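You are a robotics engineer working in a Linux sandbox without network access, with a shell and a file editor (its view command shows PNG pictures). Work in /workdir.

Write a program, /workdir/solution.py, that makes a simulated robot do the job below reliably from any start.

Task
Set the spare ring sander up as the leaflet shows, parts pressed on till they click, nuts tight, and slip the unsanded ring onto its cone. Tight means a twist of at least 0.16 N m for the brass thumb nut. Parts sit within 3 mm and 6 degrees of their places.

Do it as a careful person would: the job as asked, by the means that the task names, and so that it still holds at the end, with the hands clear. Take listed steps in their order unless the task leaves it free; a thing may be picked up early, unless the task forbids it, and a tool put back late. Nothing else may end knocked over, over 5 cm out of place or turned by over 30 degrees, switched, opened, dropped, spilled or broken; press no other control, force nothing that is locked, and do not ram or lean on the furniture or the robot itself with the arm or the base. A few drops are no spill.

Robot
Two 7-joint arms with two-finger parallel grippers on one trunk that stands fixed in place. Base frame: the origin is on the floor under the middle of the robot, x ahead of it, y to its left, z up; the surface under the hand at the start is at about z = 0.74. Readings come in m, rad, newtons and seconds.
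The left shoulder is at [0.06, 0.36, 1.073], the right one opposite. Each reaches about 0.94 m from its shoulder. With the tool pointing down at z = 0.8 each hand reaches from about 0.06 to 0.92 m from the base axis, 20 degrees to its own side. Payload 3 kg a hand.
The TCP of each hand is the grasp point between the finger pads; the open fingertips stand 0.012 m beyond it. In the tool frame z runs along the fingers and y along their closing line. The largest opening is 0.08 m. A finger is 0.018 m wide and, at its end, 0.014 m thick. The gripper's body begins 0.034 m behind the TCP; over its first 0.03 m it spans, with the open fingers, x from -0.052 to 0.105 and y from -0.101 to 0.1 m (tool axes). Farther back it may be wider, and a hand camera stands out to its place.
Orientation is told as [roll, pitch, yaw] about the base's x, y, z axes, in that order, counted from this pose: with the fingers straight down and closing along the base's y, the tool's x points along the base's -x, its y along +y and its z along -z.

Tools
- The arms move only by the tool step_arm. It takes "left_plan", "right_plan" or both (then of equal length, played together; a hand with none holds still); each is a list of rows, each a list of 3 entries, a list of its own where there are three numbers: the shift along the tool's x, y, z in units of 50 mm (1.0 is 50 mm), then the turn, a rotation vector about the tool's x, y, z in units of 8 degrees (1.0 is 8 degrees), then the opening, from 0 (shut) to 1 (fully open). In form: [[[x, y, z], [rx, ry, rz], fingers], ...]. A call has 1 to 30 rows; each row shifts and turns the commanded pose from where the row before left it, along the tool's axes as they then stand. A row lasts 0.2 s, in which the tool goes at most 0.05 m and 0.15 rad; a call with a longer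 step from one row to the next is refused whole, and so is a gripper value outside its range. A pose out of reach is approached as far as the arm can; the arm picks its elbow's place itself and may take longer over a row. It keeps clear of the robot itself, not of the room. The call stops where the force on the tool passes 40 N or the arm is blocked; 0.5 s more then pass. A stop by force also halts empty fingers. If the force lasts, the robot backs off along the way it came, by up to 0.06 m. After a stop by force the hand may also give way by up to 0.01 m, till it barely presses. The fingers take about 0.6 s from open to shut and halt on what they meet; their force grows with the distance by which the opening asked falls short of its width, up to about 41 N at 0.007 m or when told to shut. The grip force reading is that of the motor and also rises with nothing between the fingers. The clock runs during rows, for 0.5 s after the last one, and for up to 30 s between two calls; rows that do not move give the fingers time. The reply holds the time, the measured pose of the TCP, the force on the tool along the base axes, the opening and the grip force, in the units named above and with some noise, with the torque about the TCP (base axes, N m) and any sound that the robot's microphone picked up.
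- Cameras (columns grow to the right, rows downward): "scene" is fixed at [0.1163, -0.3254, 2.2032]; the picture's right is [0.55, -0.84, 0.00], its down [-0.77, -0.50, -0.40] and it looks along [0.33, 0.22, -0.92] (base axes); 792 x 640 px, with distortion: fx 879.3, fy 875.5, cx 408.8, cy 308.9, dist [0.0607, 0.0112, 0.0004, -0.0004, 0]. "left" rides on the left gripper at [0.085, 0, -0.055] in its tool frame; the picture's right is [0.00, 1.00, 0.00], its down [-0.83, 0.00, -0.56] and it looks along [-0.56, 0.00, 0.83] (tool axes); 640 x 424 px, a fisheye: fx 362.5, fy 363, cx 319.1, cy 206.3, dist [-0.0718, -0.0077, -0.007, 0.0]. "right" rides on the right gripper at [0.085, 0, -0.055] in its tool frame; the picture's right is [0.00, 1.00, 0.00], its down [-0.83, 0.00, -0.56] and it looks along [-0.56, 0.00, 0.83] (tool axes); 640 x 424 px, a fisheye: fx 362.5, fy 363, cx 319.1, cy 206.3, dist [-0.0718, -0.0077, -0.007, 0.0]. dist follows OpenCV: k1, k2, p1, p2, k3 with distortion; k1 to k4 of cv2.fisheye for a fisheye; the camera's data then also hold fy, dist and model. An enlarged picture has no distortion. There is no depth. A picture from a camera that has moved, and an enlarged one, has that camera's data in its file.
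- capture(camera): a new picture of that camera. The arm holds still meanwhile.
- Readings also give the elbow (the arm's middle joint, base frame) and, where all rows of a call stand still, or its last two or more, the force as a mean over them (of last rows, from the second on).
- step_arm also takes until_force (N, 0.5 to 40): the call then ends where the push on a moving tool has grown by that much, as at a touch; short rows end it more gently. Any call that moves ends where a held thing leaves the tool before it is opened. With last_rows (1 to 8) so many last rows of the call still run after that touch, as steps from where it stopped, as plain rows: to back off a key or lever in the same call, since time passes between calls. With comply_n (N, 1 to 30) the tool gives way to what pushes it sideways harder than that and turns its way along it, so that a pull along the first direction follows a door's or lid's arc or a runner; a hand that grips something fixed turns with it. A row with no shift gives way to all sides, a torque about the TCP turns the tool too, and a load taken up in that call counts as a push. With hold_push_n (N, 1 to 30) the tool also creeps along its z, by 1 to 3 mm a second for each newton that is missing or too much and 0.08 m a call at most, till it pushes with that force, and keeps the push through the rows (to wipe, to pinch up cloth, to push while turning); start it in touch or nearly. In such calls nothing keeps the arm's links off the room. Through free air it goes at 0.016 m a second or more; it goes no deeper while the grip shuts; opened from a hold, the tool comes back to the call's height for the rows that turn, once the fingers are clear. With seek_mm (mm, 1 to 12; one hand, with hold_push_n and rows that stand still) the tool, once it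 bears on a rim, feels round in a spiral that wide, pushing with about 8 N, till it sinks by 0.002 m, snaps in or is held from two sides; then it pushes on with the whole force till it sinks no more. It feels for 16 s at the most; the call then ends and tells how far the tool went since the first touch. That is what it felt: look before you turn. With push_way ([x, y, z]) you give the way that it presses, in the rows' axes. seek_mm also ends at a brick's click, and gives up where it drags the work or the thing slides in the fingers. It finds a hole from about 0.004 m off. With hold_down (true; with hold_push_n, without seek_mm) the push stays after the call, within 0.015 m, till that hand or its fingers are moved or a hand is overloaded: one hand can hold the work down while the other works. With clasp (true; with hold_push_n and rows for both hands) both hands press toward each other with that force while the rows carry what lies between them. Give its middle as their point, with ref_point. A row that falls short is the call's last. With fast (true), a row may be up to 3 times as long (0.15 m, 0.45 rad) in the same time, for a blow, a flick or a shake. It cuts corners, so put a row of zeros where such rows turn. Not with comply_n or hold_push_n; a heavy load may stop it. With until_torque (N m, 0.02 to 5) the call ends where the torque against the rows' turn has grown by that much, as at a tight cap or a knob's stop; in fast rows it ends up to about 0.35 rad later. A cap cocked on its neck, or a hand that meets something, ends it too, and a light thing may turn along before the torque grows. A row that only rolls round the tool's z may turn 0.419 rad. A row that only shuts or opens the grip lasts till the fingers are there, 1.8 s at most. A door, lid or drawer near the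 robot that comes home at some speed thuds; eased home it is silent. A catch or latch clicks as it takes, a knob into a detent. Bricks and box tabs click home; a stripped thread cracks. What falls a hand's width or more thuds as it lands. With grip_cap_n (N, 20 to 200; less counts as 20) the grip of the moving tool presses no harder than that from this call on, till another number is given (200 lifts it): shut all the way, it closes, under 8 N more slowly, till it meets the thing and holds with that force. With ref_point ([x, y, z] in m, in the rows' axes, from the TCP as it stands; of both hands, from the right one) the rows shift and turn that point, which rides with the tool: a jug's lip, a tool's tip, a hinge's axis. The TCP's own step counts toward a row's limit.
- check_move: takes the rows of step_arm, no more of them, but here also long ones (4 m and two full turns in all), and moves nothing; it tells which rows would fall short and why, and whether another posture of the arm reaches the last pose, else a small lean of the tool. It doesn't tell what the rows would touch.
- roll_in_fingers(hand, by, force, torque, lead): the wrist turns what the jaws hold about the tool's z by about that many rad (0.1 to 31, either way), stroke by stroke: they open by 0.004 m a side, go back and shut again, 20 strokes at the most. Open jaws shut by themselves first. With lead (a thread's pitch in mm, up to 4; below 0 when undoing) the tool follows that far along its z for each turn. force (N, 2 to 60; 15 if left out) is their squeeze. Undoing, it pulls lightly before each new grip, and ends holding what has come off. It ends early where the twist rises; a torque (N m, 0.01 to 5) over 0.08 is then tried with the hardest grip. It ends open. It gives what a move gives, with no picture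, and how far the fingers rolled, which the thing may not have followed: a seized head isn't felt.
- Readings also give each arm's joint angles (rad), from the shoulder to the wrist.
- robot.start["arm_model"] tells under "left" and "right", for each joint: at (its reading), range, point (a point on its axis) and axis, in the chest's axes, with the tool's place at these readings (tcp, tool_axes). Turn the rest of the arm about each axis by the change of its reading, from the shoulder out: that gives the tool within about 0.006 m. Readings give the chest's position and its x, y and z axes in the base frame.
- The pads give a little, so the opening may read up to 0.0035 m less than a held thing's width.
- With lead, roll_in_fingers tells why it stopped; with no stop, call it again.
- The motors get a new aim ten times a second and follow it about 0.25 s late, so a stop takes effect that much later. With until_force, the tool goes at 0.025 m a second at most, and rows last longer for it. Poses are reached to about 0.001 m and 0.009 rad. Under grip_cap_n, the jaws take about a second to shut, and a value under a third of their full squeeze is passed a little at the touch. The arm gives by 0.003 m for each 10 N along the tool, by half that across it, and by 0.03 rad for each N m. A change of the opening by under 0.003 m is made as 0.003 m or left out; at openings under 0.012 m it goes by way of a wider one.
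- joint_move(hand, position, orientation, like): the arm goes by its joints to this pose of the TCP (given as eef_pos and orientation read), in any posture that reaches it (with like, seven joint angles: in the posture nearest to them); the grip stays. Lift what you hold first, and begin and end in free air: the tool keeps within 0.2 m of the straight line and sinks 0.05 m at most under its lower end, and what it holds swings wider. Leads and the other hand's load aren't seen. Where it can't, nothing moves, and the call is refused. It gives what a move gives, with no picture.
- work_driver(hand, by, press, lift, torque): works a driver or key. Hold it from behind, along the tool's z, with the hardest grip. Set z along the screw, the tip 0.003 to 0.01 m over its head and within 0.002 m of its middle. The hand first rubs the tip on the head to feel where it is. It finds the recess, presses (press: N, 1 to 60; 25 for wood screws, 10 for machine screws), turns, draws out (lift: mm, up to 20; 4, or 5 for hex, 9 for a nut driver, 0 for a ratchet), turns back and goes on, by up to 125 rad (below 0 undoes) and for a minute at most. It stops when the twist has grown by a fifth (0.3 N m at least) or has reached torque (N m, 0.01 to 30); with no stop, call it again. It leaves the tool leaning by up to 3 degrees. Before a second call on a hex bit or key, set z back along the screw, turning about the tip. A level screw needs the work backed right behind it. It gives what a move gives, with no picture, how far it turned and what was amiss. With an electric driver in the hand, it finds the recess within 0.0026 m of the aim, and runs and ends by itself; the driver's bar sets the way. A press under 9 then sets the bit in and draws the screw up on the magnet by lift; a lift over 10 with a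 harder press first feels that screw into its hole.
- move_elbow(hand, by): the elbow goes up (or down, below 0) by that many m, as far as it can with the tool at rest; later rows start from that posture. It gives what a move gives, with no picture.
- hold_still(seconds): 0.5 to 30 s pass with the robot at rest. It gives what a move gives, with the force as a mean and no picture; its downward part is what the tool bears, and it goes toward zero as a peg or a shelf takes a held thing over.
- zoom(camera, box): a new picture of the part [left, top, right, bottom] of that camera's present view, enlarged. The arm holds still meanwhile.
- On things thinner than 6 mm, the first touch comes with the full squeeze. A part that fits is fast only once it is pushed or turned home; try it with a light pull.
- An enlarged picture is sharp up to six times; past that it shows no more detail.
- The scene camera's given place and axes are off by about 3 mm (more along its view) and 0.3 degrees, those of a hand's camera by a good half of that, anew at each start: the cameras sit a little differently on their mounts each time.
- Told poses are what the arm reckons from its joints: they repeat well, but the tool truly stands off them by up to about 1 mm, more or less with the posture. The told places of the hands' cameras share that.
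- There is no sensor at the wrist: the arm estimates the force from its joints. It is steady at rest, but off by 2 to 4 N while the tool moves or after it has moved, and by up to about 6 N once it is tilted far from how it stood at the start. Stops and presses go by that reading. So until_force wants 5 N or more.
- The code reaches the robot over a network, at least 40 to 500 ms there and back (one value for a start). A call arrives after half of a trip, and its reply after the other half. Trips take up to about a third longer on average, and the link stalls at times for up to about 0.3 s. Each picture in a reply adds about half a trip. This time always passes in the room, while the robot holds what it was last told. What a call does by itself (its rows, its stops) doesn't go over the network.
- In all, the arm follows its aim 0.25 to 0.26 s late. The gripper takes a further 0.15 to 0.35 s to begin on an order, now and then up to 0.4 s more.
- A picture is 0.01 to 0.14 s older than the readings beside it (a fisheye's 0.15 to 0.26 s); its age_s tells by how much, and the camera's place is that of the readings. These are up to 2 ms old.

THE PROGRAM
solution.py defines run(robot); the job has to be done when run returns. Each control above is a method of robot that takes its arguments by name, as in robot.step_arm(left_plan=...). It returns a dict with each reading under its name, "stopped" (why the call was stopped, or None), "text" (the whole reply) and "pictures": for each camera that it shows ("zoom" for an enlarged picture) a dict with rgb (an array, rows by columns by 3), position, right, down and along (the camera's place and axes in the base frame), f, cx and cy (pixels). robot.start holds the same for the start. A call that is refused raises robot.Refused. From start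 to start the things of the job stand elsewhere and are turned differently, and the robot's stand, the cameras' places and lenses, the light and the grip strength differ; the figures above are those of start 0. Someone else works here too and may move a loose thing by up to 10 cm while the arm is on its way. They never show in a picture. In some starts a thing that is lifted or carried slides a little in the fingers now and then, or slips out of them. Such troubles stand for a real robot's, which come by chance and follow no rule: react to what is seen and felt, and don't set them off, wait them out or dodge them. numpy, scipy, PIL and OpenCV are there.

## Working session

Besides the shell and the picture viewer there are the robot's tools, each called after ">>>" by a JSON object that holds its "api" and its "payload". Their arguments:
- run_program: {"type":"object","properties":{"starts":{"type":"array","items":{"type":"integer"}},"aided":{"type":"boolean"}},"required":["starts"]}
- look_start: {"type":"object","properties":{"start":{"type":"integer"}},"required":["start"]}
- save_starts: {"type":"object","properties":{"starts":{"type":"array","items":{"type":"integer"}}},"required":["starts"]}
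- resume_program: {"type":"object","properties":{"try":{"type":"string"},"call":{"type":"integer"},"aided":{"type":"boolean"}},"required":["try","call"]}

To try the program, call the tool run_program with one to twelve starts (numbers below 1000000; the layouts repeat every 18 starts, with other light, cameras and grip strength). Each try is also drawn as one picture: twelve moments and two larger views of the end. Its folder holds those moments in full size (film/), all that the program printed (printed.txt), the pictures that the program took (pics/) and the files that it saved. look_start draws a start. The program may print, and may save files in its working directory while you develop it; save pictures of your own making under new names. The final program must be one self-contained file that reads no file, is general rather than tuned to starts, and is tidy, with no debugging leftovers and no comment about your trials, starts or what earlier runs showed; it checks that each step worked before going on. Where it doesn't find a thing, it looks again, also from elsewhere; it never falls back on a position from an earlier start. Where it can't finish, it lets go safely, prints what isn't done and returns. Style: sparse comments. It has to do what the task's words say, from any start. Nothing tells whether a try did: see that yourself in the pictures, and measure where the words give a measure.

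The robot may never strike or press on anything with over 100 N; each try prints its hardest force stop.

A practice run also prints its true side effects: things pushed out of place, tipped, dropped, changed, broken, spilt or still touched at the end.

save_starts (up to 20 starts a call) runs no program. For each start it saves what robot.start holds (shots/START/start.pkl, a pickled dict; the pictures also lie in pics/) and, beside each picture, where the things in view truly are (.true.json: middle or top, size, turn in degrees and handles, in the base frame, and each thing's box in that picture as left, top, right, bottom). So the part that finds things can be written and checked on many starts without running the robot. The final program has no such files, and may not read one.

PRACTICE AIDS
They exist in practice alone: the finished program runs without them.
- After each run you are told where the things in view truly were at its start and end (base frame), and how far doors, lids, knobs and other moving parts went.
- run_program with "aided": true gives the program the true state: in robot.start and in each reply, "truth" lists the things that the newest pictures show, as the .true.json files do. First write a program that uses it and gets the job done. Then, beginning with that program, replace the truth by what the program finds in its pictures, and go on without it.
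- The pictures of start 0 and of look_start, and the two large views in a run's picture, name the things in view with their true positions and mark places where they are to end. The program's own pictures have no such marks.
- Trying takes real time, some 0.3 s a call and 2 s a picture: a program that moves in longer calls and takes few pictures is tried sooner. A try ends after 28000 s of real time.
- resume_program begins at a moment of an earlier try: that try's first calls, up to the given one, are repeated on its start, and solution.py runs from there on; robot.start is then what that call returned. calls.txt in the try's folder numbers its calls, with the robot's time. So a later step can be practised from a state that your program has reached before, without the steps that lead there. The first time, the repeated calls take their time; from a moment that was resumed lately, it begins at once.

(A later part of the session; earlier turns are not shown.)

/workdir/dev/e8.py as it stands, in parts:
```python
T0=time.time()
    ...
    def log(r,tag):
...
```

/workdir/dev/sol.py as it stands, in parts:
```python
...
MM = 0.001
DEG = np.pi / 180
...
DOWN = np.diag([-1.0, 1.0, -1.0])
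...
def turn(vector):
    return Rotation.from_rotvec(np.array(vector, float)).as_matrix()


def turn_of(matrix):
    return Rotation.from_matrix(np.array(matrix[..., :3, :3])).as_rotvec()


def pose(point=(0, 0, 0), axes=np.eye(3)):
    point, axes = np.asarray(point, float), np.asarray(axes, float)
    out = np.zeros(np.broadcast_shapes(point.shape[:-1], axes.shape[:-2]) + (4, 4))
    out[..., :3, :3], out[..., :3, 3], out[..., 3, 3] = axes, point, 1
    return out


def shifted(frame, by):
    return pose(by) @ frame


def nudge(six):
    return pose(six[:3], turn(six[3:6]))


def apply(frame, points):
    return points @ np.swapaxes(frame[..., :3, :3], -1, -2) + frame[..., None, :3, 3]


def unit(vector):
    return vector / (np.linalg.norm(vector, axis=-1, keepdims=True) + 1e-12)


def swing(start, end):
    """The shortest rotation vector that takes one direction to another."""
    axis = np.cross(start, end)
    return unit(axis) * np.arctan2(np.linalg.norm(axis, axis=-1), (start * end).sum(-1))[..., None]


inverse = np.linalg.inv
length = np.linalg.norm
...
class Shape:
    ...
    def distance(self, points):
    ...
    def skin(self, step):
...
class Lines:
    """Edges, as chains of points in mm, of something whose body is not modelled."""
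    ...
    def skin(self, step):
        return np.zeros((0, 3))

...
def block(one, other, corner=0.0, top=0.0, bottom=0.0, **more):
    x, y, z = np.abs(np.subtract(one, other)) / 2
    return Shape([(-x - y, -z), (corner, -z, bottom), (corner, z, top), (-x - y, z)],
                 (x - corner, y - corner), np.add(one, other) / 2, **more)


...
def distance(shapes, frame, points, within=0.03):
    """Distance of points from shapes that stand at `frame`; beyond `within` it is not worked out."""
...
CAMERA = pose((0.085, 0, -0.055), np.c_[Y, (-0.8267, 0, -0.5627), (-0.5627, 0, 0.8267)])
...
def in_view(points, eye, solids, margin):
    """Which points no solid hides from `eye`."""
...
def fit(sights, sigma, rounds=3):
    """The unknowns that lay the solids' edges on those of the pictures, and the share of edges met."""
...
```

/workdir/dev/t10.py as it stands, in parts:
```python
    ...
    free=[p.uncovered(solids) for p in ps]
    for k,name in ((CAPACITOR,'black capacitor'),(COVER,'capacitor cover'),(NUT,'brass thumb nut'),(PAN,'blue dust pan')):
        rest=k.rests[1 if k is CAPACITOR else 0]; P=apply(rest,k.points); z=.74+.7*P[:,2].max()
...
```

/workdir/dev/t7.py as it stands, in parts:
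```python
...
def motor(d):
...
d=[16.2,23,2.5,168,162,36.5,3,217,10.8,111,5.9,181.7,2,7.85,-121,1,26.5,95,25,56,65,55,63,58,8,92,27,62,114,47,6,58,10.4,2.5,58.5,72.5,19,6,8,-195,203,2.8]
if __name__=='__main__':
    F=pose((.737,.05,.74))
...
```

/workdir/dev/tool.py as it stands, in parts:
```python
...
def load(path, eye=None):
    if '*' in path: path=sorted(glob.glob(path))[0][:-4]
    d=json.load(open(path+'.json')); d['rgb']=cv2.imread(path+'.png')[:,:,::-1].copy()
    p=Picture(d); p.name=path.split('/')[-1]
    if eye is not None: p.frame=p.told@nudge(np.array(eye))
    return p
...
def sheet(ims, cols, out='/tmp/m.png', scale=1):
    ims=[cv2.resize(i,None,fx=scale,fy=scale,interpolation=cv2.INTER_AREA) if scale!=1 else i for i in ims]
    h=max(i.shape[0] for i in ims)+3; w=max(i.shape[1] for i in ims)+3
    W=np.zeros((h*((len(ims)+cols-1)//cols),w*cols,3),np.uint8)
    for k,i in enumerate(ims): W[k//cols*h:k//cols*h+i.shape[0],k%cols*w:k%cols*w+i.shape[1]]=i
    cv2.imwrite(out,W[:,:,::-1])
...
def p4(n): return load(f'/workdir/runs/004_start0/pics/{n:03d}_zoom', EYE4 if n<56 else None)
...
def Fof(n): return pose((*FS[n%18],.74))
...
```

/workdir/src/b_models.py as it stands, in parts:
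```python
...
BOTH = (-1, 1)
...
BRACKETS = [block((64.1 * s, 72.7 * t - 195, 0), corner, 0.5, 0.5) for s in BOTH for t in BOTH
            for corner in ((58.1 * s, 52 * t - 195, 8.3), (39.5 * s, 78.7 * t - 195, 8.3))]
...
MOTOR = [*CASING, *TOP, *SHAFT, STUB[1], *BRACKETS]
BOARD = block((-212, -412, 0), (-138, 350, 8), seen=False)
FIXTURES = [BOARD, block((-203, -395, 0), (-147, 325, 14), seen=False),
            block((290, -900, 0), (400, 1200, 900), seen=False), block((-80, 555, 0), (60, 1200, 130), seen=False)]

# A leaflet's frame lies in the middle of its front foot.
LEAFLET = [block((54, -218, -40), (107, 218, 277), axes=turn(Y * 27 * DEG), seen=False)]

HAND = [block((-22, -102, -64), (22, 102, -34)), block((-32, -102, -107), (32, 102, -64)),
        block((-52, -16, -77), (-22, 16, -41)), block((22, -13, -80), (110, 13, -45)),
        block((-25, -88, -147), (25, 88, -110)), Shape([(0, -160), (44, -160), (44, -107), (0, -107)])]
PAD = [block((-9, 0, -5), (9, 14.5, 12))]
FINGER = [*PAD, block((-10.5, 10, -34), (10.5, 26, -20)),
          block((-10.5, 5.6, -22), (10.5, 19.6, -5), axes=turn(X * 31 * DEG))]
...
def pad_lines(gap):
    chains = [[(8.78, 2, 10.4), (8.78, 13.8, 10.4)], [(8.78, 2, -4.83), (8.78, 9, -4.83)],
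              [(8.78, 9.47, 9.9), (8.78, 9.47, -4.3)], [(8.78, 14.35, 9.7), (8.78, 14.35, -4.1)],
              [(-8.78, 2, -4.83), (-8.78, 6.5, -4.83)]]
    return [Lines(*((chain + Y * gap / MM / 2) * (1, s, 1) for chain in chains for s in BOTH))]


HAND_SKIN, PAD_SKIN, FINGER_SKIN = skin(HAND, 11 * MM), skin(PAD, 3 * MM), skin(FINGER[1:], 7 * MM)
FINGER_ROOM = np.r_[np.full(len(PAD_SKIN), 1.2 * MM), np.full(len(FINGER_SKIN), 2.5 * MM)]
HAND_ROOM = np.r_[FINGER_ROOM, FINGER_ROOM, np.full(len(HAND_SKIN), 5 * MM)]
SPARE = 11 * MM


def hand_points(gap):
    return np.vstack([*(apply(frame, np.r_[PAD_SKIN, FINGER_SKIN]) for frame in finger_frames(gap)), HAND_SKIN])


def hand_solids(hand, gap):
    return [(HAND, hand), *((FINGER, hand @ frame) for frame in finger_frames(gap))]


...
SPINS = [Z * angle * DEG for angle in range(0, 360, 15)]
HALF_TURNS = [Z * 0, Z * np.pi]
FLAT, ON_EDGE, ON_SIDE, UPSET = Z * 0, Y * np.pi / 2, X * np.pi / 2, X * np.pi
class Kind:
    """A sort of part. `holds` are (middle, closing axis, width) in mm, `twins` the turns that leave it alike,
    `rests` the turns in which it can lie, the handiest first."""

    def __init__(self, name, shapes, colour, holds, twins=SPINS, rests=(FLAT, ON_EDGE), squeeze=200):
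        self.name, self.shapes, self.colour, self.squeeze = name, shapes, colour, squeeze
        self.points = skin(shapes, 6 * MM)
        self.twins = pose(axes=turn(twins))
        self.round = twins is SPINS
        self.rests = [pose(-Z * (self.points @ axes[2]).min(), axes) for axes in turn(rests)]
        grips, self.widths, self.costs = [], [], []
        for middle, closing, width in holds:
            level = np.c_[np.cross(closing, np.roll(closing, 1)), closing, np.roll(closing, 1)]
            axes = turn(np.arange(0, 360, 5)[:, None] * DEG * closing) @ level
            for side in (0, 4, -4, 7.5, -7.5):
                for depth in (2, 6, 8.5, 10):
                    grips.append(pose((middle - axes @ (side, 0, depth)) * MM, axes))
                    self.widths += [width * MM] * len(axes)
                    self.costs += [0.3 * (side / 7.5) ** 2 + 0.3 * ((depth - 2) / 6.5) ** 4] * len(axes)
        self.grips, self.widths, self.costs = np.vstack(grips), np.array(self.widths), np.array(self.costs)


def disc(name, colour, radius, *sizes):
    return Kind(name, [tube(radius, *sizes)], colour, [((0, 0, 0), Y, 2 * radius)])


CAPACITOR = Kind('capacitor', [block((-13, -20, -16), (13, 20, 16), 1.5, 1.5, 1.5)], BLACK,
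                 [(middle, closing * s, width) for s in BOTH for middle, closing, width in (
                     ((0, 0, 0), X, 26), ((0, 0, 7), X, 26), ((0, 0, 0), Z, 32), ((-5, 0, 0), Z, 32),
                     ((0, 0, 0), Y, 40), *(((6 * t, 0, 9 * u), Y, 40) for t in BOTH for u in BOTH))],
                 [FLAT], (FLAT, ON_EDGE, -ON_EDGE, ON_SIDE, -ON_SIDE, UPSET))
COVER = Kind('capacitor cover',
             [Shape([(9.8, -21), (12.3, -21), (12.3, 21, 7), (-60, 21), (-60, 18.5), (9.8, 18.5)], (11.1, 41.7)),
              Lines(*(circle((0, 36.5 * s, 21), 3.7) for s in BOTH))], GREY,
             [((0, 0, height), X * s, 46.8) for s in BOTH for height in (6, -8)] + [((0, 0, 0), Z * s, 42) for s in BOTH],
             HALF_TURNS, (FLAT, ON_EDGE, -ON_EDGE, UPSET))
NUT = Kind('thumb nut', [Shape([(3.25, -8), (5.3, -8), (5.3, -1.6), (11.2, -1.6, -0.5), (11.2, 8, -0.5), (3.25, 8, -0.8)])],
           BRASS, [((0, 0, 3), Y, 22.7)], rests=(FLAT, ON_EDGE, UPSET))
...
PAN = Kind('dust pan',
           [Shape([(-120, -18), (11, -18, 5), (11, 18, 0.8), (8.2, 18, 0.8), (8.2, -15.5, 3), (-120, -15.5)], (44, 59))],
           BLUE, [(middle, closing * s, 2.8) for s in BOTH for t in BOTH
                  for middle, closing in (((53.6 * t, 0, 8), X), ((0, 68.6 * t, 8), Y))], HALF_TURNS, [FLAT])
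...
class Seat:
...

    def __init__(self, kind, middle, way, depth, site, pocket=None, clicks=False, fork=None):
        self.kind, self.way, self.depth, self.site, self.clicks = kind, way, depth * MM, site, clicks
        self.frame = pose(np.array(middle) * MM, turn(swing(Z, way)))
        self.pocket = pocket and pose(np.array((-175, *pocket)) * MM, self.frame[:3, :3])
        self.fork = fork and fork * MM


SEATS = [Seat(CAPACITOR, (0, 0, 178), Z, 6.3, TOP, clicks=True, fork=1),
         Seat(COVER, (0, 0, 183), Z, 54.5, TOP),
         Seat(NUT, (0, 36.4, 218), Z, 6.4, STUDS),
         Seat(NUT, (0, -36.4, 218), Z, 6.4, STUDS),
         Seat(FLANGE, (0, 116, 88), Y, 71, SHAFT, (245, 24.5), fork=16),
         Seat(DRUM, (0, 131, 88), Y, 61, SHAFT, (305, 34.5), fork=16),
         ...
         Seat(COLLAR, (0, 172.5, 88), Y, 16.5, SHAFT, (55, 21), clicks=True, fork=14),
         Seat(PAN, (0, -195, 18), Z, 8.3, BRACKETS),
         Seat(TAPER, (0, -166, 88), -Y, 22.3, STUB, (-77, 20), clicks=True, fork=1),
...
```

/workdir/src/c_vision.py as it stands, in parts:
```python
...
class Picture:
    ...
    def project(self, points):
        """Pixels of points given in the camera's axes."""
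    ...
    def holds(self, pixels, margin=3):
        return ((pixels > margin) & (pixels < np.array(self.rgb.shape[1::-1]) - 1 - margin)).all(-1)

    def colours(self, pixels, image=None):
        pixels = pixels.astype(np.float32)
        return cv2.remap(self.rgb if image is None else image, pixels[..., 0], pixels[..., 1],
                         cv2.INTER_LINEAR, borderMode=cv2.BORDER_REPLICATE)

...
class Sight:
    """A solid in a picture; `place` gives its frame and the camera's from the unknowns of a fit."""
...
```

```bash
cd /workdir && python - <<'E'
s=open('src/b_models.py').read()
s=s.replace('''FIXTURES = [BOARD, block((-203, -395, 0), (-147, 325, 14), seen=False),
            block((290, -900, 0), (400, 1200, 900), seen=False), block((-80, 555, 0), (60, 1200, 130), seen=False)]
''','''RACK = [BOARD, block((-203, -395, 0), (-147, 325, 14), seen=False)]
# The wall, and the end of the bench where another job stands.
KEEP_OFF = [block((290, -900, 0), (400, 1200, 900)), block((-80, 555, 0), (90, 1200, 140)),
            block((80, 535, 0), (290, 1200, 275))]
''').replace("BOARD = block((-212, -412, 0), (-138, 350, 8), seen=False)\nRACK = [BOARD, block((-203, -395, 0), (-147, 325, 14), seen=False)]","RACK = [block((-212, -412, 0), (-138, 350, 8)), block((-203, -395, 0), (-147, 325, 14))]")
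s=s.replace("LEAFLET = [block((54, -218, -40), (107, 218, 277), axes=turn(Y * 27 * DEG), seen=False)]","LEAFLET = [block((54, -225, -40), (107, 225, 277), axes=turn(Y * 27 * DEG))]\nLEAFLET_RIM = [Lines([(135, -210, 265), (0, -210, 0), (0, 210, 0), (135, 210, 265)])]")
open('src/b_models.py','w').write(s)
E
cat > src/d_arm.py <<'E'


# ---------------------------------------------------------------- arms

UPPER_ARM, FOREARM, FOREARM_SLANT = 0.3266, 0.3928, 12.1 * DEG
FULL_GAP = 0.08


class Trouble(Exception):
    """A step has not worked."""


def posture(side, hands):
    """Wrist and elbow with the elbow up, and the least room (rad, or 2 cm of reach) left to a limit of the arm."""
    way, shoulder = hands[..., :3, 2], np.array([0.06, 0.36 * side, 1.073])
    wrist = flange = hands[..., :3, 3] - 0.207 * way
    for _ in range(5):
        span = length(wrist - shoulder, axis=-1, keepdims=True)
        ahead = (wrist - shoulder) / span
        up = unit(Z - ahead * ahead[..., 2:])
        bend = np.arccos(np.clip((span ** 2 + FOREARM ** 2 - UPPER_ARM ** 2) / (2 * span * FOREARM), -1, 1))
        fore = ahead * np.cos(bend + FOREARM_SLANT) - up * np.sin(bend + FOREARM_SLANT)
        out = unit(fore - way * (fore * way).sum(-1, keepdims=True))
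        wrist = flange - 0.088 * out
    elbow = wrist - FOREARM * (ahead * np.cos(bend) - up * np.sin(bend))
    twist = np.arccos(np.clip((unit(np.cross(way, fore)) * np.cross(ahead, up)).sum(-1), -1, 1))
    pitch = np.arccos(np.clip((fore * way).sum(-1), -1, 1))
    back = -hands[..., :3, 0]
    roll = side * np.arctan2((np.cross(back, out) * way).sum(-1), (back * out).sum(-1))
    roll = (roll + 0.785 + np.pi) % (2 * np.pi) - np.pi
    stretch = (UPPER_ARM + FOREARM - length(wrist - shoulder, axis=-1)) / 0.02
    return wrist, elbow, np.min([stretch, 2.0 - twist, pitch - 0.2, 3.0 - pitch, 2.8 - np.abs(roll)], axis=0)


def leaning(yaw, tilt):
    return turn(Z * yaw) @ DOWN @ turn(Y * tilt)


def glide(start, end, long_way=False, stride=0.04):
    """Poses from one to the other on a straight line, the lean and the yaw changing evenly."""
    leans = [swing(-Z, frame[:3, 2]) for frame in (start, end)]
    yaws = [turn_of(turn(-lean) @ frame[:3, :3] @ DOWN)[2] for lean, frame in zip(leans, (start, end))]
    spin = (yaws[1] - yaws[0] + np.pi) % (2 * np.pi) - np.pi
    spin -= long_way * np.sign(spin) * 2 * np.pi
    shift = end[:3, 3] - start[:3, 3]
    count = int(max(length(shift) / stride, np.hypot(spin, length(leans[1] - leans[0])) / 0.12)) + 1
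    share = np.arange(1, count + 1)[:, None] / count
    axes = turn(leans[0] + share * (leans[1] - leans[0])) @ turn(Z * (yaws[0] + share * spin)) @ DOWN
    return pose(start[:3, 3] + share * shift, axes)


def apart(one, other):
    """Distance and angle between two frames."""
    return length(one[:3, 3] - other[:3, 3]), length(turn_of(one[:3, :3].T @ other[:3, :3]))


class Arm:
    def __init__(self, robot, name):
        self.robot, self.name, self.side = robot, name, 1 if name == 'left' else -1
        self.lens = Picture(robot.start['pictures'][name])
        self.eye, self.gap, self.clicks = CAMERA, FULL_GAP, 0
        self.load, self.grip, self.width = None, None, 0
        self.read(robot.start)

    def read(self, reply):
        axes = Rotation.from_euler('xyz', reply[self.name + '_orientation']).as_matrix() @ DOWN
        self.pose = pose(reply[self.name + '_eef_pos'], axes)
        self.opening, self.force = reply[self.name + '_opening'], np.array(reply[self.name + '_ft_force'])
        self.clicks += any('heard' in line and 'snap' in line for line in reply['text'].splitlines())
        trace(self, reply)  #DEV
        if self.load and self.opening < min(self.width - 5 * MM, self.width * 0.7) + 0.5 * MM * (self.width < 5 * MM):
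            self.load.frame, self.load.hint, self.load = None, self.pose[:3, 3], None
            raise Trouble('it slipped out of the fingers')
        return reply['stopped']

    def follow(self, poses, pace=0.048, rest=0, **options):
        """Moves through the poses at `pace` a row; gives the reason if it was stopped."""
        rows, here = [], self.pose
        for there in [*poses, *[None] * rest]:
            there = here if there is None else there
            shift, spin = there[:3, 3] - here[:3, 3], turn_of(here[:3, :3].T @ there[:3, :3])
            count = int(max(length(shift) / pace, length(spin) / 0.148)) + 1
            for k in range(count):
                step = shift @ here[:3, :3] @ turn(spin * k / count) / count
                rows.append([(step / 0.05).tolist(), (spin / count / (8 * DEG)).tolist(), self.gap / FULL_GAP])
            here = there
        for first in range(0, len(rows), 30):
            stopped = self.read(self.robot.step_arm(**{self.name + '_plan': rows[first:first + 30]}, **options))
            if stopped:
                return stopped
        return None

    def move(self, poses, pace=0.048, **options):
        stopped = self.follow(poses, pace, **options)
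        if stopped:
            raise Trouble(f'the {self.name} arm was stopped: {stopped}')

    def settle(self, goal):
        for _ in range(3):
            shift, angle = apart(self.pose, goal)
            log('settle', round(shift / MM, 2), round(angle / DEG, 2))  #DEV
            if shift < 0.3 * MM and angle < 0.3 * DEG:
                return
            self.move([goal], 0.02, rest=1)

    def set_gap(self, gap, **options):
        self.gap = min(gap, FULL_GAP)
        self.follow([], rest=1, **options)

    def advance(self, way, travel, force, pace):
        """Goes along `way` until something resists with `force` or clicks; gives how far it got."""
        start, unloaded, clicks = self.pose, self.force, self.clicks
        gone = 0.0
        for _ in range(6):
            push = max(0, (unloaded - self.force) @ way)
            stopped = self.follow([shifted(start, way * travel)], pace, rest=2, until_force=max(6, force - push))
            before, gone = gone, (self.pose - start)[:3, 3] @ way
            log('advance', round(gone / MM, 1), 'of', round(travel / MM, 1), 'push', round((unloaded - self.force) @ way, 1), stopped)  #DEV
            if not stopped or self.clicks > clicks or (unloaded - self.force) @ way > 0.7 * force or gone - before < MM:
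                break
        return gone

    def picture(self, reply, key):
        picture = Picture(reply['pictures'][key])
        picture.hand = picture.told @ inverse(CAMERA)
        picture.frame = picture.hand @ self.eye
        picture.hiders = hand_solids(picture.hand, self.opening)
        trace_picture(self, reply, picture)  #DEV
        return picture

    def capture(self):
        return self.picture(self.robot.capture(camera=self.name), self.name)

    def zoom(self, points, margin=6 * MM):
        """An enlarged picture of these points."""
        points = apply(inverse(self.pose @ self.eye), points)
        size = np.array(self.lens.rgb.shape[1::-1])
        pixels = np.clip(self.lens.project(points), 0, size)
        low, high = pixels.min(0), pixels.max(0)
        half = np.clip((high - low).max() / 2 + margin * self.lens.focal[0] / length(points.mean(0)), 40, 170)
        middle = np.clip((low + high) / 2, half, size - half).astype(int)
        box = np.r_[middle - int(half), middle + int(half)].tolist()
        return self.picture(self.robot.zoom(camera=self.name, box=box), 'zoom')

    def calibrate(self):
        """Finds how the camera sits on the hand, from the edges of the finger pads."""
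        sights = []
        for gap in (0.024, FULL_GAP):
            self.set_gap(gap)
            self.follow([], rest=1)
            lines = pad_lines(self.opening)
            points = apply(self.pose, np.vstack(lines[0].chains))
            for group in (points,) if gap < FULL_GAP else np.split(points.reshape(-1, 2, 2, 3), 2, axis=1):
                picture = self.zoom(group.reshape(-1, 3))
                picture.hiders = []
                crop = inverse(self.pose @ CAMERA) @ picture.told
                sights.append(Sight(picture, lines, lambda six: (np.eye(4), CAMERA @ nudge(six)), step=0.7 * MM))
        six, share = fit(sights, [1.3 * MM] * 3 + [0.17 * DEG] * 3)
        log('eye', self.name, np.round(six * 1000, 1), round(share, 2))  #DEV
        if share > 0.5:
            self.eye = CAMERA @ nudge(six)
E
cd dev && python - <<'E'
from tool import *
for f in ('012_zoom','013_zoom','016_zoom','008_left'):
    d=json.load(open(f'../runs/010_start18/pics/{f}.json')); print(d)
print(open('../runs/010_start18/calls.txt').read()[:900])
E
grep -h "heard" ../runs/009_start5/printed.txt | head -3 | cut -c1-600
```

```text
{'position': [0.6203, 0.3504, 1.1997], 'right': [0.001, 1.0, -0.0007], 'down': [0.9874, -0.0009, 0.1581], 'along': [0.1581, -0.0008, -0.9874], 'f': 962.1, 'cx': 798.4, 'cy': -14.6, 'age_s': 0.178}
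{'position': [0.6203, 0.3504, 1.1997], 'right': [0.001, 1.0, -0.0007], 'down': [0.9874, -0.0009, 0.1581], 'along': [0.1581, -0.0008, -0.9874], 'f': 954.3, 'cx': -162.6, 'cy': -13.4, 'age_s': 0.17}
{'position': [0.6203, 0.3504, 1.1997], 'right': [0.001, 1.0, -0.0007], 'down': [0.9874, -0.0008, 0.1582], 'along': [0.1582, -0.0007, -0.9874], 'f': 979.1, 'cx': 320.0, 'cy': 19.1, 'age_s': 0.173}
{'position': [0.6203, 0.3504, 1.1997], 'right': [0.0011, 1.0, -0.0006], 'down': [0.9874, -0.0009, 0.1581], 'along': [0.1581, -0.0007, -0.9874], 'f': 362.5, 'cx': 319.1, 'cy': 206.3, 'fy': 363.0, 'dist': [-0.0718, -0.0077, -0.007, 0.0], 'model': 'fisheye', 'age_s': 0.171}
1 2.7 s step_arm
2 4.4 s step_arm
3 5.3 s step_arm
4 5.5 s capture
5 7.6 s step_arm
6 8.5 s step_arm
7 8.8 s capture
8 9.8 s step_arm
9 10.7 s step_arm
10 11.0 s zoom
11 11.3 s zoom
12 13.0 s step_arm
13 13.9 s step_arm
14 14.2 s zoom
15 15.6 s step_arm
16 16.6 s step_arm
17 16.8 s zoom
18 19.4 s step_arm
19 22.1 s step_arm
20 23.1 s step_arm
21 23.3 s capture
22 25.6 s step_arm
23 26.5 s step_arm
24 26.8 s capture
25 27.8 s step_arm
26 28.7 s step_arm
27 28.9 s zoom
28 29.3 s zoom
29 30.9 s step_arm
30 31.9 s step_arm
31 32.1 s zoom
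32 33.6 s step_arm
33 34.5 s step_arm
34 34.9 s zoom
35 38.1 s step_arm
36 38.3 s capture
37 41.6 s step_arm
38 43.3 s step_arm
39 43.5 s capture
40 45.3 s step_arm
41 47.1 s step_arm
42 49.0 s step_arm
43 50.8 s step_arm
44 51.0 s capture
45 52.6 s step_arm
46 55.7 s step_arm
47 57.5 s step_arm
48 57.7 s capture
49 59.3 s step_arm
50 63.7 s step_arm
51 63.9
push20 W271 t=70.2 p=[0.7376, -0.1623, 0.8318] o=[0.002, 0.009, 1.569] F=[-3.5, -19.3, 1.7] T=[-0.13, -0.17, 0.2] op=0.0275 g=49.0 stop=None ['heard: snap, snap']
```

```bash
cd /workdir && python - <<'E'
s=open('src/d_arm.py').read()
s=s.replace("                crop = inverse(self.pose @ CAMERA) @ picture.told\n","")
s=s.replace("""        if self.load and self.opening < min(self.width - 5 * MM, self.width * 0.7) + 0.5 * MM * (self.width < 5 * MM):
            self.load.frame, self.load.hint, self.load = None, self.pose[:3, 3], None
""","""        if self.load and self.opening < 0.4 * self.width:
            self.load.hint, self.load = self.pose[:3, 3], None
""")
open('src/d_arm.py','w').write(s)
s=open('src/b_models.py').read()
s=s.replace('''    `rests` the turns in which it can lie, the handiest first."""

    def __init__(self, name, shapes, colour, holds, twins=SPINS, rests=(FLAT, ON_EDGE), squeeze=200):
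        self.name, self.shapes, self.colour, self.squeeze = name, shapes, colour, squeeze
''','''    `rests` the turns in which it can lie, the handiest first; turned by `reverse` it fits as well."""

    def __init__(self, name, shapes, colour, holds, twins=SPINS, rests=(FLAT, ON_EDGE), reverse=None, squeeze=200):
        self.name, self.shapes, self.colour, self.reverse, self.squeeze = name, shapes, colour, reverse, squeeze
''')
s=s.replace("[((0, 0, 0), Y, 2 * radius)])","[((0, 0, 0), Y, 2 * radius)], reverse=UPSET)")
s=s.replace("[FLAT], (FLAT, ON_EDGE, -ON_EDGE, ON_SIDE, -ON_SIDE, UPSET))","[FLAT], (FLAT, ON_EDGE, -ON_EDGE, ON_SIDE, -ON_SIDE, UPSET), reverse=Z * np.pi)")
s=s.replace("pocket=None, clicks=False, fork=None):","pocket=None, clicks=False, fork=None, aside=(0, 0, 0)):")
s=s.replace("        self.fork = fork and fork * MM\n","        self.fork, self.aside = fork, np.array(aside) * MM\n")
s=s.replace("Z, 8.3, BRACKETS),","Z, 8.3, BRACKETS, aside=(0, -16, 0)),").replace("fork=1)","fork=0)")
s=s.replace("""HAND_SKIN, PAD_SKIN, FINGER_SKIN = skin(HAND, 11 * MM), skin(PAD, 3 * MM), skin(FINGER[1:], 7 * MM)
""","""HAND_SKIN = np.r_[skin(HAND[:1], 11 * MM), skin(HAND[1:], 16 * MM)]
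HAND_SKIN = HAND_SKIN[distance(HAND, np.eye(4), HAND_SKIN + Z * 0.5 * MM) > -0.1 * MM]
PAD_SKIN, FINGER_SKIN = skin(PAD, 4 * MM), skin(FINGER[1:], 8 * MM)
""")
open('src/b_models.py','w').write(s)
E
cat > src/e_plan.py <<'E'


# ---------------------------------------------------------------- planning

class Part:
    def __init__(self, seat):
        self.seat, self.kind = seat, seat.kind
        self.frame = self.hint = self.goal = None
        self.fast = False

    def points(self):
        return apply(self.frame, self.kind.points)


class Bench:
    """What stands where, and the ways through it."""

    def __init__(self):
        self.motor, self.leaflets = pose((0, 0, 0.74)), None
        self.parts = [Part(seat) for seat in SEATS]

    @property
    def level(self):
        return self.motor[2, 3]

    def solids(self, but=None, fixed=(*MOTOR, *RACK, *KEEP_OFF)):
        if self.leaflets is None:
            return []
        parts = [(part.kind.shapes, part.frame) for part in self.parts if part.frame is not None and part is not but]
        return [(fixed, self.motor), *((LEAFLET, frame) for frame in self.leaflets), *parts]

    def room(self, points, radii, solids, within=0.02):
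        nearest = np.minimum(points[..., 2] - self.level, within)
        for shapes, frame in solids:
            nearest = np.minimum(nearest, distance(shapes, frame, points, within))
        return (nearest - radii).min(-1)

    def clearance(self, arm, hands, gap, solids):
        """The room that hand and arm keep at each pose, beyond what they need."""
        wrist, elbow, _ = posture(arm.side, hands)
        links = np.stack([hands[:, :3, 3] - hands[:, :3, 2] * back for back in (0.2, 0.25)]
                         + [wrist + (elbow - wrist) * share for share in (0, 0.2, 0.4, 0.6)], 1)
        return np.minimum(self.room(apply(hands, hand_points(gap)), HAND_ROOM, solids),
                          self.room(links, 0.068, solids, 0.085))

    def route(self, arm, goal):
        """Poses that take the hand and its load to `goal` by the lowest free way."""
        solids, start = self.solids(), arm.pose
        gap = arm.opening if arm.load else max(arm.gap, arm.opening)

        def clearance(hands):
            room = self.clearance(arm, hands, gap, solids)
            if arm.load:
                room = np.minimum(room, self.room(apply(hands @ inverse(arm.grip), arm.load.kind.points), 2 * MM, solids))
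            return room

        def above(end, height, draw):
            home = unit((np.array([0.06, 0.36 * arm.side, 0]) - end[:3, 3]) * (1, 1, 0))
            return shifted(end, Z * max(0, height - end[2, 3]) + home * draw)

        ends = np.array([start, goal])
        end_room, end_reach = clearance(ends), posture(arm.side, ends)[2].min()
        vias = [[]] + [[above(start, height, draws[0]), above(goal, height, draws[1])]
                       for draws in ((0, 0), (0.06, 0), (0, 0.06), (0.1, 0.1), (0.22, 0.22))
                       for height in self.level + np.array([0.08, 0.13, 0.19, 0.26, 0.32, 0.4])]
        for via in vias:
            for long_way in (False, True):
                corners = [start, *via, goal]
                legs = [(*pair, long_way and k == len(via) // 2) for k, pair in enumerate(zip(corners, corners[1:]))]
                hands = np.vstack([glide(*leg, stride=0.015) for leg in legs])
                if posture(arm.side, hands)[2].min() < min(0, end_reach - 0.05):
                    continue
                away = length(hands[:, None, :3, 3] - ends[:, :3, 3], axis=-1)
                needed = np.minimum(10 * MM, (end_room + 0.15 * away).min(1) - MM)
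                if all((clearance(hands[k::4]) >= needed[k::4]).all() for k in (2, 0, 1, 3) if k < len(hands)):
                    moves = [glide(*leg) for leg in legs if sum(apart(*leg[:2])) > 1e-4]
                    return [hand for move in moves for hand in (*move, move[-1])] or [goal]
        raise Trouble('no free way for the hand')

    def viewpoint(self, arm, points, but=None, axes=None, unlike=None, span=None):
        """The cost and pose of a good view of the points, with the hand in `axes` if given; `unlike` is an eye
        to keep away from."""
        middle = points.mean(0)
        span = span or max(0.14, 2.5 * length(points - middle, axis=1).max())
        points = points[::len(points) // 40 + 1]
        if axes is None:
            aims = [(0, 0, 1)]
            axes = [leaning(yaw * DEG, tilt * DEG) for yaw in range(0, 360, 30) for tilt in (-20, 0, 17, 34, 50)]
        else:
            aims, axes = [(u, v, 1) for u in (0, -0.35, 0.35) for v in (0, -0.2, -0.36, 0.2)], [axes]
        options = [(pose(middle - each @ apply(CAMERA, unit(np.array([aim])) * span * far)[0], each),
                    2 * (far - 1) + 0.5 * length(aim[:2])) for each in axes for aim in aims for far in (1, 1.3, 1.7)]
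        hands, costs = (np.array(each) for each in zip(*options))
        eyes = (hands @ CAMERA)[:, :3, 3]
        costs += 2 * (1 - unit(eyes - middle)[:, 2]) + 2 * length(hands[:, :3, 3] - arm.pose[:3, 3], axis=1)
        costs += 0.3 * length(turn_of(arm.pose[:3, :3].T @ hands[:, :3, :3]), axis=1)
        if unlike is not None:
            costs += 10 * np.maximum(0, 0.5 - length(swing(unit(eyes - middle), unit(unlike - middle)), axis=1))
        costs[posture(arm.side, hands)[2] < 0.2] = np.inf
        best = np.inf, None
        for k in np.argsort(costs):
            if costs[k] >= best[0]:
                break
            if self.clearance(arm, hands[k:k + 1], FULL_GAP, self.solids())[0] > 10 * MM:
                hiders = self.solids(but) + hand_solids(hands[k], FULL_GAP)
                cost = costs[k] + 6 * (1 - in_view(points, eyes[k], hiders, 0).mean())
                best = min(best, (cost, hands[k]), key=lambda each: each[0])
        return best

    def free_spots(self, part, near):
        """Places on the bench with room round them, those on the way between the points `near` first."""
        grid = np.array([(x, y, 0) for x in np.arange(-0.34, 0.1, 0.03) for y in np.arange(-0.46, 0.47, 0.03)])
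        grid = apply(self.motor, grid)
        size = length(part.kind.points, axis=1).max()
        raised = shifted(self.motor, -Z)
        room = np.min([distance(shapes, frame, grid + Z * height, 0.2) for shapes, frame in self.solids(part)
                       for height in (0.005, 0.088)], axis=0) - size
        costs = sum(length((grid - point)[:, :2], axis=1) for point in near) - 4 * np.minimum(room, 0.09)
        costs += 3 * np.maximum(0, grid[:, 0] - 0.7) + 3 * np.maximum(0, 0.42 - grid[:, 0])
        spots = []
        for k in np.argsort(costs):
            if room[k] > 0.03 and all(length(grid[k] - spot) > 0.1 for spot in spots):
                spots.append(grid[k])
        return spots[:8]


class Choices:
    """What each grip costs an arm with the part at each of `frames`; clashes are looked for only when needed."""

    def __init__(self, bench, arm, part, frames, seated=False, extra=0.0, held=False):
        self.bench, self.arm, self.part, self.frames, self.seated = bench, arm, part, frames, seated
        kind = part.kind
        self.grips, self.widths = (arm.grip[None], [arm.width]) if held else (kind.grips, kind.widths)
        lean = np.arccos(np.clip(-frames[:, 2, :3] @ self.grips[:, :3, 2].T, -1, 1))
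        self.costs = np.full(lean.shape, np.inf)
        rows, columns = np.nonzero(lean < 64 * DEG)
        hands = frames[rows] @ self.grips[columns]
        low = np.minimum((hands[:, 2] @ HAND_CORNERS.T).min(1) - 5 * MM, (hands[:, 2] @ PAD_CORNERS.T).min(1) - MM)
        reach = posture(arm.side, hands)[2]
        costs = 1.5 * lean[rows, columns] ** 2 + 3 * np.maximum(0, 0.6 - reach) + (0 if held else kind.costs[columns] / 2)
        self.costs[rows, columns] = np.where((low > bench.level) & (reach > 0.15), costs, np.inf)
        self.costs += np.reshape(extra, (-1, 1))
        self.best, self.exits = self.costs.min(0), {}

    def confirm(self, grip):
        """Whether the grip's best frame is known to be free; if not, it is looked into."""
        row = self.costs[:, grip].argmin()
        if (row, grip) in self.exits:
            return True
        room, self.exits[row, grip] = self.way_out(self.frames[row], self.grips[grip], self.widths[grip])
        self.costs[row, grip] += max(0, 1 - room / (3 * MM)) ** 2 if room > 0 else np.inf
        self.best[grip] = self.costs[:, grip].min()
        return False

    def way_out(self, frame, grip, width):
        """The room left at the grip and on the best way from it, and the poses of that way."""
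        bench, arm, kind, seat = self.bench, self.arm, self.part.kind, self.part.seat
        hand, others = frame @ grip, bench.solids(self.part)
        everything = [*others, (kind.shapes, frame)]
        if bench.room(apply(hand, hand_points(width + SPARE)), HAND_ROOM, everything, 6 * MM) <= 0:
            return 0, None
        room = np.inf
        if self.seated:
            way = bench.motor[:3, :3] @ seat.way
            hands = shifted(hand, np.linspace(0, seat.depth + 14 * MM, 6)[:, None] * way)
            room = bench.clearance(arm, hands, width, others).min() * (posture(arm.side, hands)[2].min() > 0.1)
        back = -hand[:3, 2]
        for out in (Z, back, unit(back * (1, 1, 0) + 0.2 * Z)) if room > 0 else ():
            hands = shifted(hand, np.r_[[0 * Z], Z * 0.01 + np.linspace(0, 0.05, 5)[:, None] * out])
            free = min(room, bench.clearance(arm, hands, width + SPARE, everything).min())
            if free > 0 and posture(arm.side, hands)[2].min() > 0 and (
                    self.seated or bench.room(apply(hands[1:] @ inverse(grip), kind.points), MM, others).min() > 0):
                return free, hands[[0, 1, -1]]
        return 0, None

    def chosen(self, grip):
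        row = self.costs[:, grip].argmin()
        return self.frames[row], self.exits[row, grip]


class Move:
    """One carry: the arm, its grip, the way out from the part, the part's next frame and the way out from that."""

    def __init__(self, cost, take, put, grip):
        self.cost, self.arm, self.seated, self.width = cost, put.arm, put.seated, put.widths[grip]
        self.grip, self.source = put.grips[grip], take.chosen(grip)[1]
        self.frame, self.target = put.chosen(grip)


def pair_up(take, put, limit=np.inf):
    """The cheapest carry between two sets of choices, or None."""
    while True:
        costs = take.best + put.best
        grip = costs.argmin()
        if costs[grip] >= limit:
            return None
        if take.confirm(grip) and put.confirm(grip):
            return Move(costs[grip], take, put, grip)


def resting_frames(kind, rest, place):
    twins = pose(axes=turn(HALF_TURNS if kind.round else [FLAT]))
    return np.vstack([pose(place, turn(Z * yaw * DEG)) @ rest @ twins for yaw in range(0, 360, 30)])


def plan(bench, arms, part):
    """The next carry for a part: to its seat if one grip serves both ends, else to a better place on the bench."""
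    kind, seat = part.kind, part.seat
    goals = bench.motor @ seat.frame @ kind.twins
    extra = np.zeros(len(goals))
    if kind.reverse is not None:
        goals, extra = np.r_[goals, goals @ pose(axes=turn(kind.reverse))], np.r_[extra, extra + 3]
    fits = [Choices(bench, arm, part, goals, True, extra + 0.5 * k) for k, arm in enumerate(arms)]
    takes = [Choices(bench, arm, part, part.frame @ kind.twins) for arm in arms]

    def best_of(takes, puts):
        best = None
        for take, put in zip(takes, puts):
            best = pair_up(take, put, best.cost if best else 12) or best
        return best

    direct = best_of(takes, fits)
    if direct:
        return direct
    spots = bench.free_spots(part, [part.frame[:3, 3], goals[0, :3, 3]])
    for rest in kind.rests:
        for place in spots:
            frames = resting_frames(kind, rest, place)
            puts = [Choices(bench, arm, part, frames, extra=0.5 * k) for k, arm in enumerate(arms)]
            for _ in range(4):
                move = best_of(takes, puts)
                if not move:
                    break
                if rest is not kind.rests[0] or any(
                        pair_up(Choices(bench, fit.arm, part, move.frame @ kind.twins), fit, 3) for fit in fits):
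                    return move
                for put in puts:
                    put.costs[np.abs(frames - move.frame).max((1, 2)) < 1e-6] = np.inf
                    put.best = put.costs.min(0)
    raise Trouble('no grip will do')
E
python - <<'E'
s=open('/workdir/src/e_plan.py').read()
s=s.replace("        raised = shifted(self.motor, -Z)\n","")
open('/workdir/src/e_plan.py','w').write(s)
s=open('/workdir/src/b_models.py').read()
s=s.replace("SPARE = 11 * MM\n","""SPARE = 11 * MM
PAD_CORNERS = np.array([(9 * s * MM, 14 * t * MM, 12 * MM, 1) for s in BOTH for t in BOTH])
HAND_CORNERS = np.array([(x, y, shape.high[2], 1) for shape in HAND[:4]
                         for x in (shape.low[0], shape.high[0]) for y in (shape.low[1], shape.high[1])])
""")
open('/workdir/src/b_models.py','w').write(s)
E
cat > src/z_dev.py <<'E'


def log(*words):  #DEV
    pass  #DEV
E
cd dev && cat > t11.py <<'E'
from tool import *
import sol
NAMES={'black capacitor':CAPACITOR,'capacitor cover':COVER,'brass thumb nut':NUT,'blue dust pan':PAN}
class FA:
    def __init__(s,side): s.side=side; s.name='LR'[side<0]; s.pose=pose((.33,.56*side,1.12),DOWN); s.load=None; s.gap=s.opening=.08
def alltruth(n):
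    out=[]
    for cam in ('scene','left','right'):
        for t in json.load(open(f'/workdir/shots/{n}/pics/000_{cam}.true.json'))['things']:
            if not any(t['name']==o['name'] and length(np.subtract(t['centre'],o['centre']))<.005 for o in out): out.append(t)
    return out
LEAF={0:(.11,-.3),1:(.11,-.26),2:(.115,-.25),3:(.085,-.33),4:(.087,-.363),5:(.085,-.26),6:(.1,-.37),7:(.1,-.37),8:(.11,-.28),9:(.066,-.374),10:(.09,-.25),11:(.07,-.33),12:(.1,-.35),13:(.09,-.33),14:(.085,-.376),15:(.09,-.27),16:(.1,-.33),17:(.08,-.38)}
def world(n):
    b=Bench(); b.motor=Fof(n); b.leaflets=[b.motor@pose((*LEAF[n],0))]; ts=alltruth(n)
    for p in b.parts:
        if p.seat.pocket is not None: p.frame=b.motor@p.seat.pocket
        else:
            t=next((t for t in ts if NAMES.get(t['name']) is p.kind),None)
            if t is None: continue
            ts.remove(t); R=turn(Z*(t['yaw']+90)*DEG)
            if p.kind is CAPACITOR: R=turn(Z*(t['yaw']-90)*DEG)@turn(Y*np.pi/2)
            p.frame=pose(t['centre'],R)
    return b
def desc(h):
    lean=swing(-Z,h[:3,2]); yaw=turn_of(turn(-lean)@h[:3,:3]@DOWN)[2]
    t=h[:3,:3].T@lean
    return f'{yaw/DEG:.0f}/{t[1]/DEG:.0f}'+(f'/{t[0]/DEG:.0f}' if abs(t[0])>.02 else '')
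if __name__=='__main__':
  for n in map(int,sys.argv[1:]):
    b=world(n); arms=[FA(1),FA(-1)]; out=[]; T0=time.time()
    for p in b.parts:
        if p.frame is None: out.append(p.kind.name+' unknown'); p.frame=b.motor@p.seat.frame; continue
        s=p.kind.name.split()[-1]+':'; t0=time.time()
        try:
            for k in range(4):
                m=plan(b,arms,p); a=m.arm; arms.sort(key=lambda x:x is not a)
                s+=f' {a.name}{desc(m.source[0])}>{desc(m.target[0])}'+('' if m.seated else f'@{(m.frame-b.motor)[:2,3]*100}'.replace(' ',''))+f'({m.cost:.1f})'
                a.gap=a.opening=m.width+SPARE; b.route(a,m.source[-1]); a.pose=m.source[-1]; a.load=p; a.grip=m.grip; a.opening=m.width; p.frame=None
                b.route(a,shifted(m.target[0],p.seat.way*(p.seat.depth+.014)+p.seat.aside) if m.seated else m.target[-1])
                a.load=None; a.pose=m.target[-1]; p.frame=m.frame
                if m.seated: break
        except Trouble as e: s+=f' TROUBLE {e}'; p.frame=b.motor@p.seat.frame; arms[0].load=None; arms[0].pose=pose((.33,.56*arms[0].side,1.12),DOWN)
        if p.kind is NUT: p.frame=shifted(p.frame,-Z*.006)
        out.append(s+(f' [{time.time()-t0:.0f}s]' if time.time()-t0>4 else ''))
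    print(n,f'{time.time()-T0:.0f}s',' | '.join(out),flush=True)
E
python -c "
from tool import *
print(len(hand_points(.03)))"; timeout 550 python t11.py 0 1
```

```text
895
0 34s capacitor: L68/10>-30/10@[-4.26.](0.1) L-30/10>-30/10@[-4.26.](0.1) L-30/10>-30/10@[-4.26.](0.1) L-30/10>-30/10@[-4.26.](0.1) [7s] | cover: L-119/-10>-90/-10(0.2) TROUBLE no free way for the hand | nut: L11/5>-150/5(0.2) | nut: R59/10>105/10(0.8) | flange: L-90/-10>-89/-10/15(2.7) [4s] | drum: L-89/-10/15>-90/-10(0.6) | wheel: L-91/10/15>-90/10(0.7) | flange: L-90/0>-90/0(2.0) | collar: L-90/0>-90/0(1.8) | pan: R-9/15>90/15(0.7) | taper: R-90/40>-90/40(3.4) [5s] | cone: R90/15>90/15(1.5) | ring: R90/20>90/20(1.8) | ring: R90/25>90/25(3.0)
1 48s capacitor: L-157/40>-120/40@[-4.41.](2.8) L-30/10>-60/10@[-4.41.](0.1) L-60/10>-60/10@[-4.41.](0.1) L-60/10>-60/10@[-4.41.](0.1) [16s] | cover: R-156/10>90/10(1.4) | nut: L-167/30>150/30(2.5) | nut: R17/30>-75/30(1.5) | flange: L-90/-10>-91/-10/-15(2.9) [8s] | drum: L-89/-5/15>-91/-5/-15(0.8) | wheel: L-90/10>-89/10/-15(0.7) | flange: L-90/5>-89/5/-15(1.1) | collar: L-90/0>-90/0/-15(0.9) | pan: R34/0>-0/0(0.8) | taper: R-90/40>-90/40(2.8) | cone: R-90/30>-90/30(1.7) | ring: R90/-5>90/-5(2.0) [6s] | ring: R90/0>90/0(2.9) [5s]
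```

```bash
cd /workdir/dev && rm -f /tmp/m.png && python - <<'E'
from tool import *
ims=[]
F=Fof(0)
for n,y,L in ((21,.305,.035),(23,.245,.035),(25,.18,.035),(30,.055,.035),(65,-.077,.075),(68,-.23,.075),(70,-.325,.035),(73,-.38,.035)):
    p=p4(n); res=.0002
    xs=np.arange(.04,-.04,-res); ys=np.arange(L,-L,-res)
    G=np.stack(np.broadcast_arrays(xs[:,None]+F[0,3]-.175,ys[None]+F[1,3]+y,.754),-1)
    u=p.pixels(G); im=(p.colours(u)*1.6).clip(0,255).astype(np.uint8); im[~p.holds(u)]=0
    im[::50,::4]=(0,255,255); im[::4,int(L/res)%50::50]=(0,255,255); im[::2,int(L/res)]=(255,255,0); im[200,::2]=(255,255,0)
    ims.append(im)
a=np.hstack(ims[:4]+ims[6:7]); b=np.hstack(ims[4:6]+ims[7:])
sheet([a,b],1)
E
grep -n "taper" e7.py | head -8 | cut -c1-260
```

```text
25:        print([(t['name'],t['centre'],t['yaw'],t['tilt']) for t in robot.capture(camera=a.side)['truth'] if t['name'] in('steel taper','sandpaper cone','brass clamp ring','unsanded ring')])
29:        slide(Rr,'steel taper',[0,-0.0095-0.022,0.76],-1,-20,0.0,0.023,0.123+0.022,0.118,[12,20])
```

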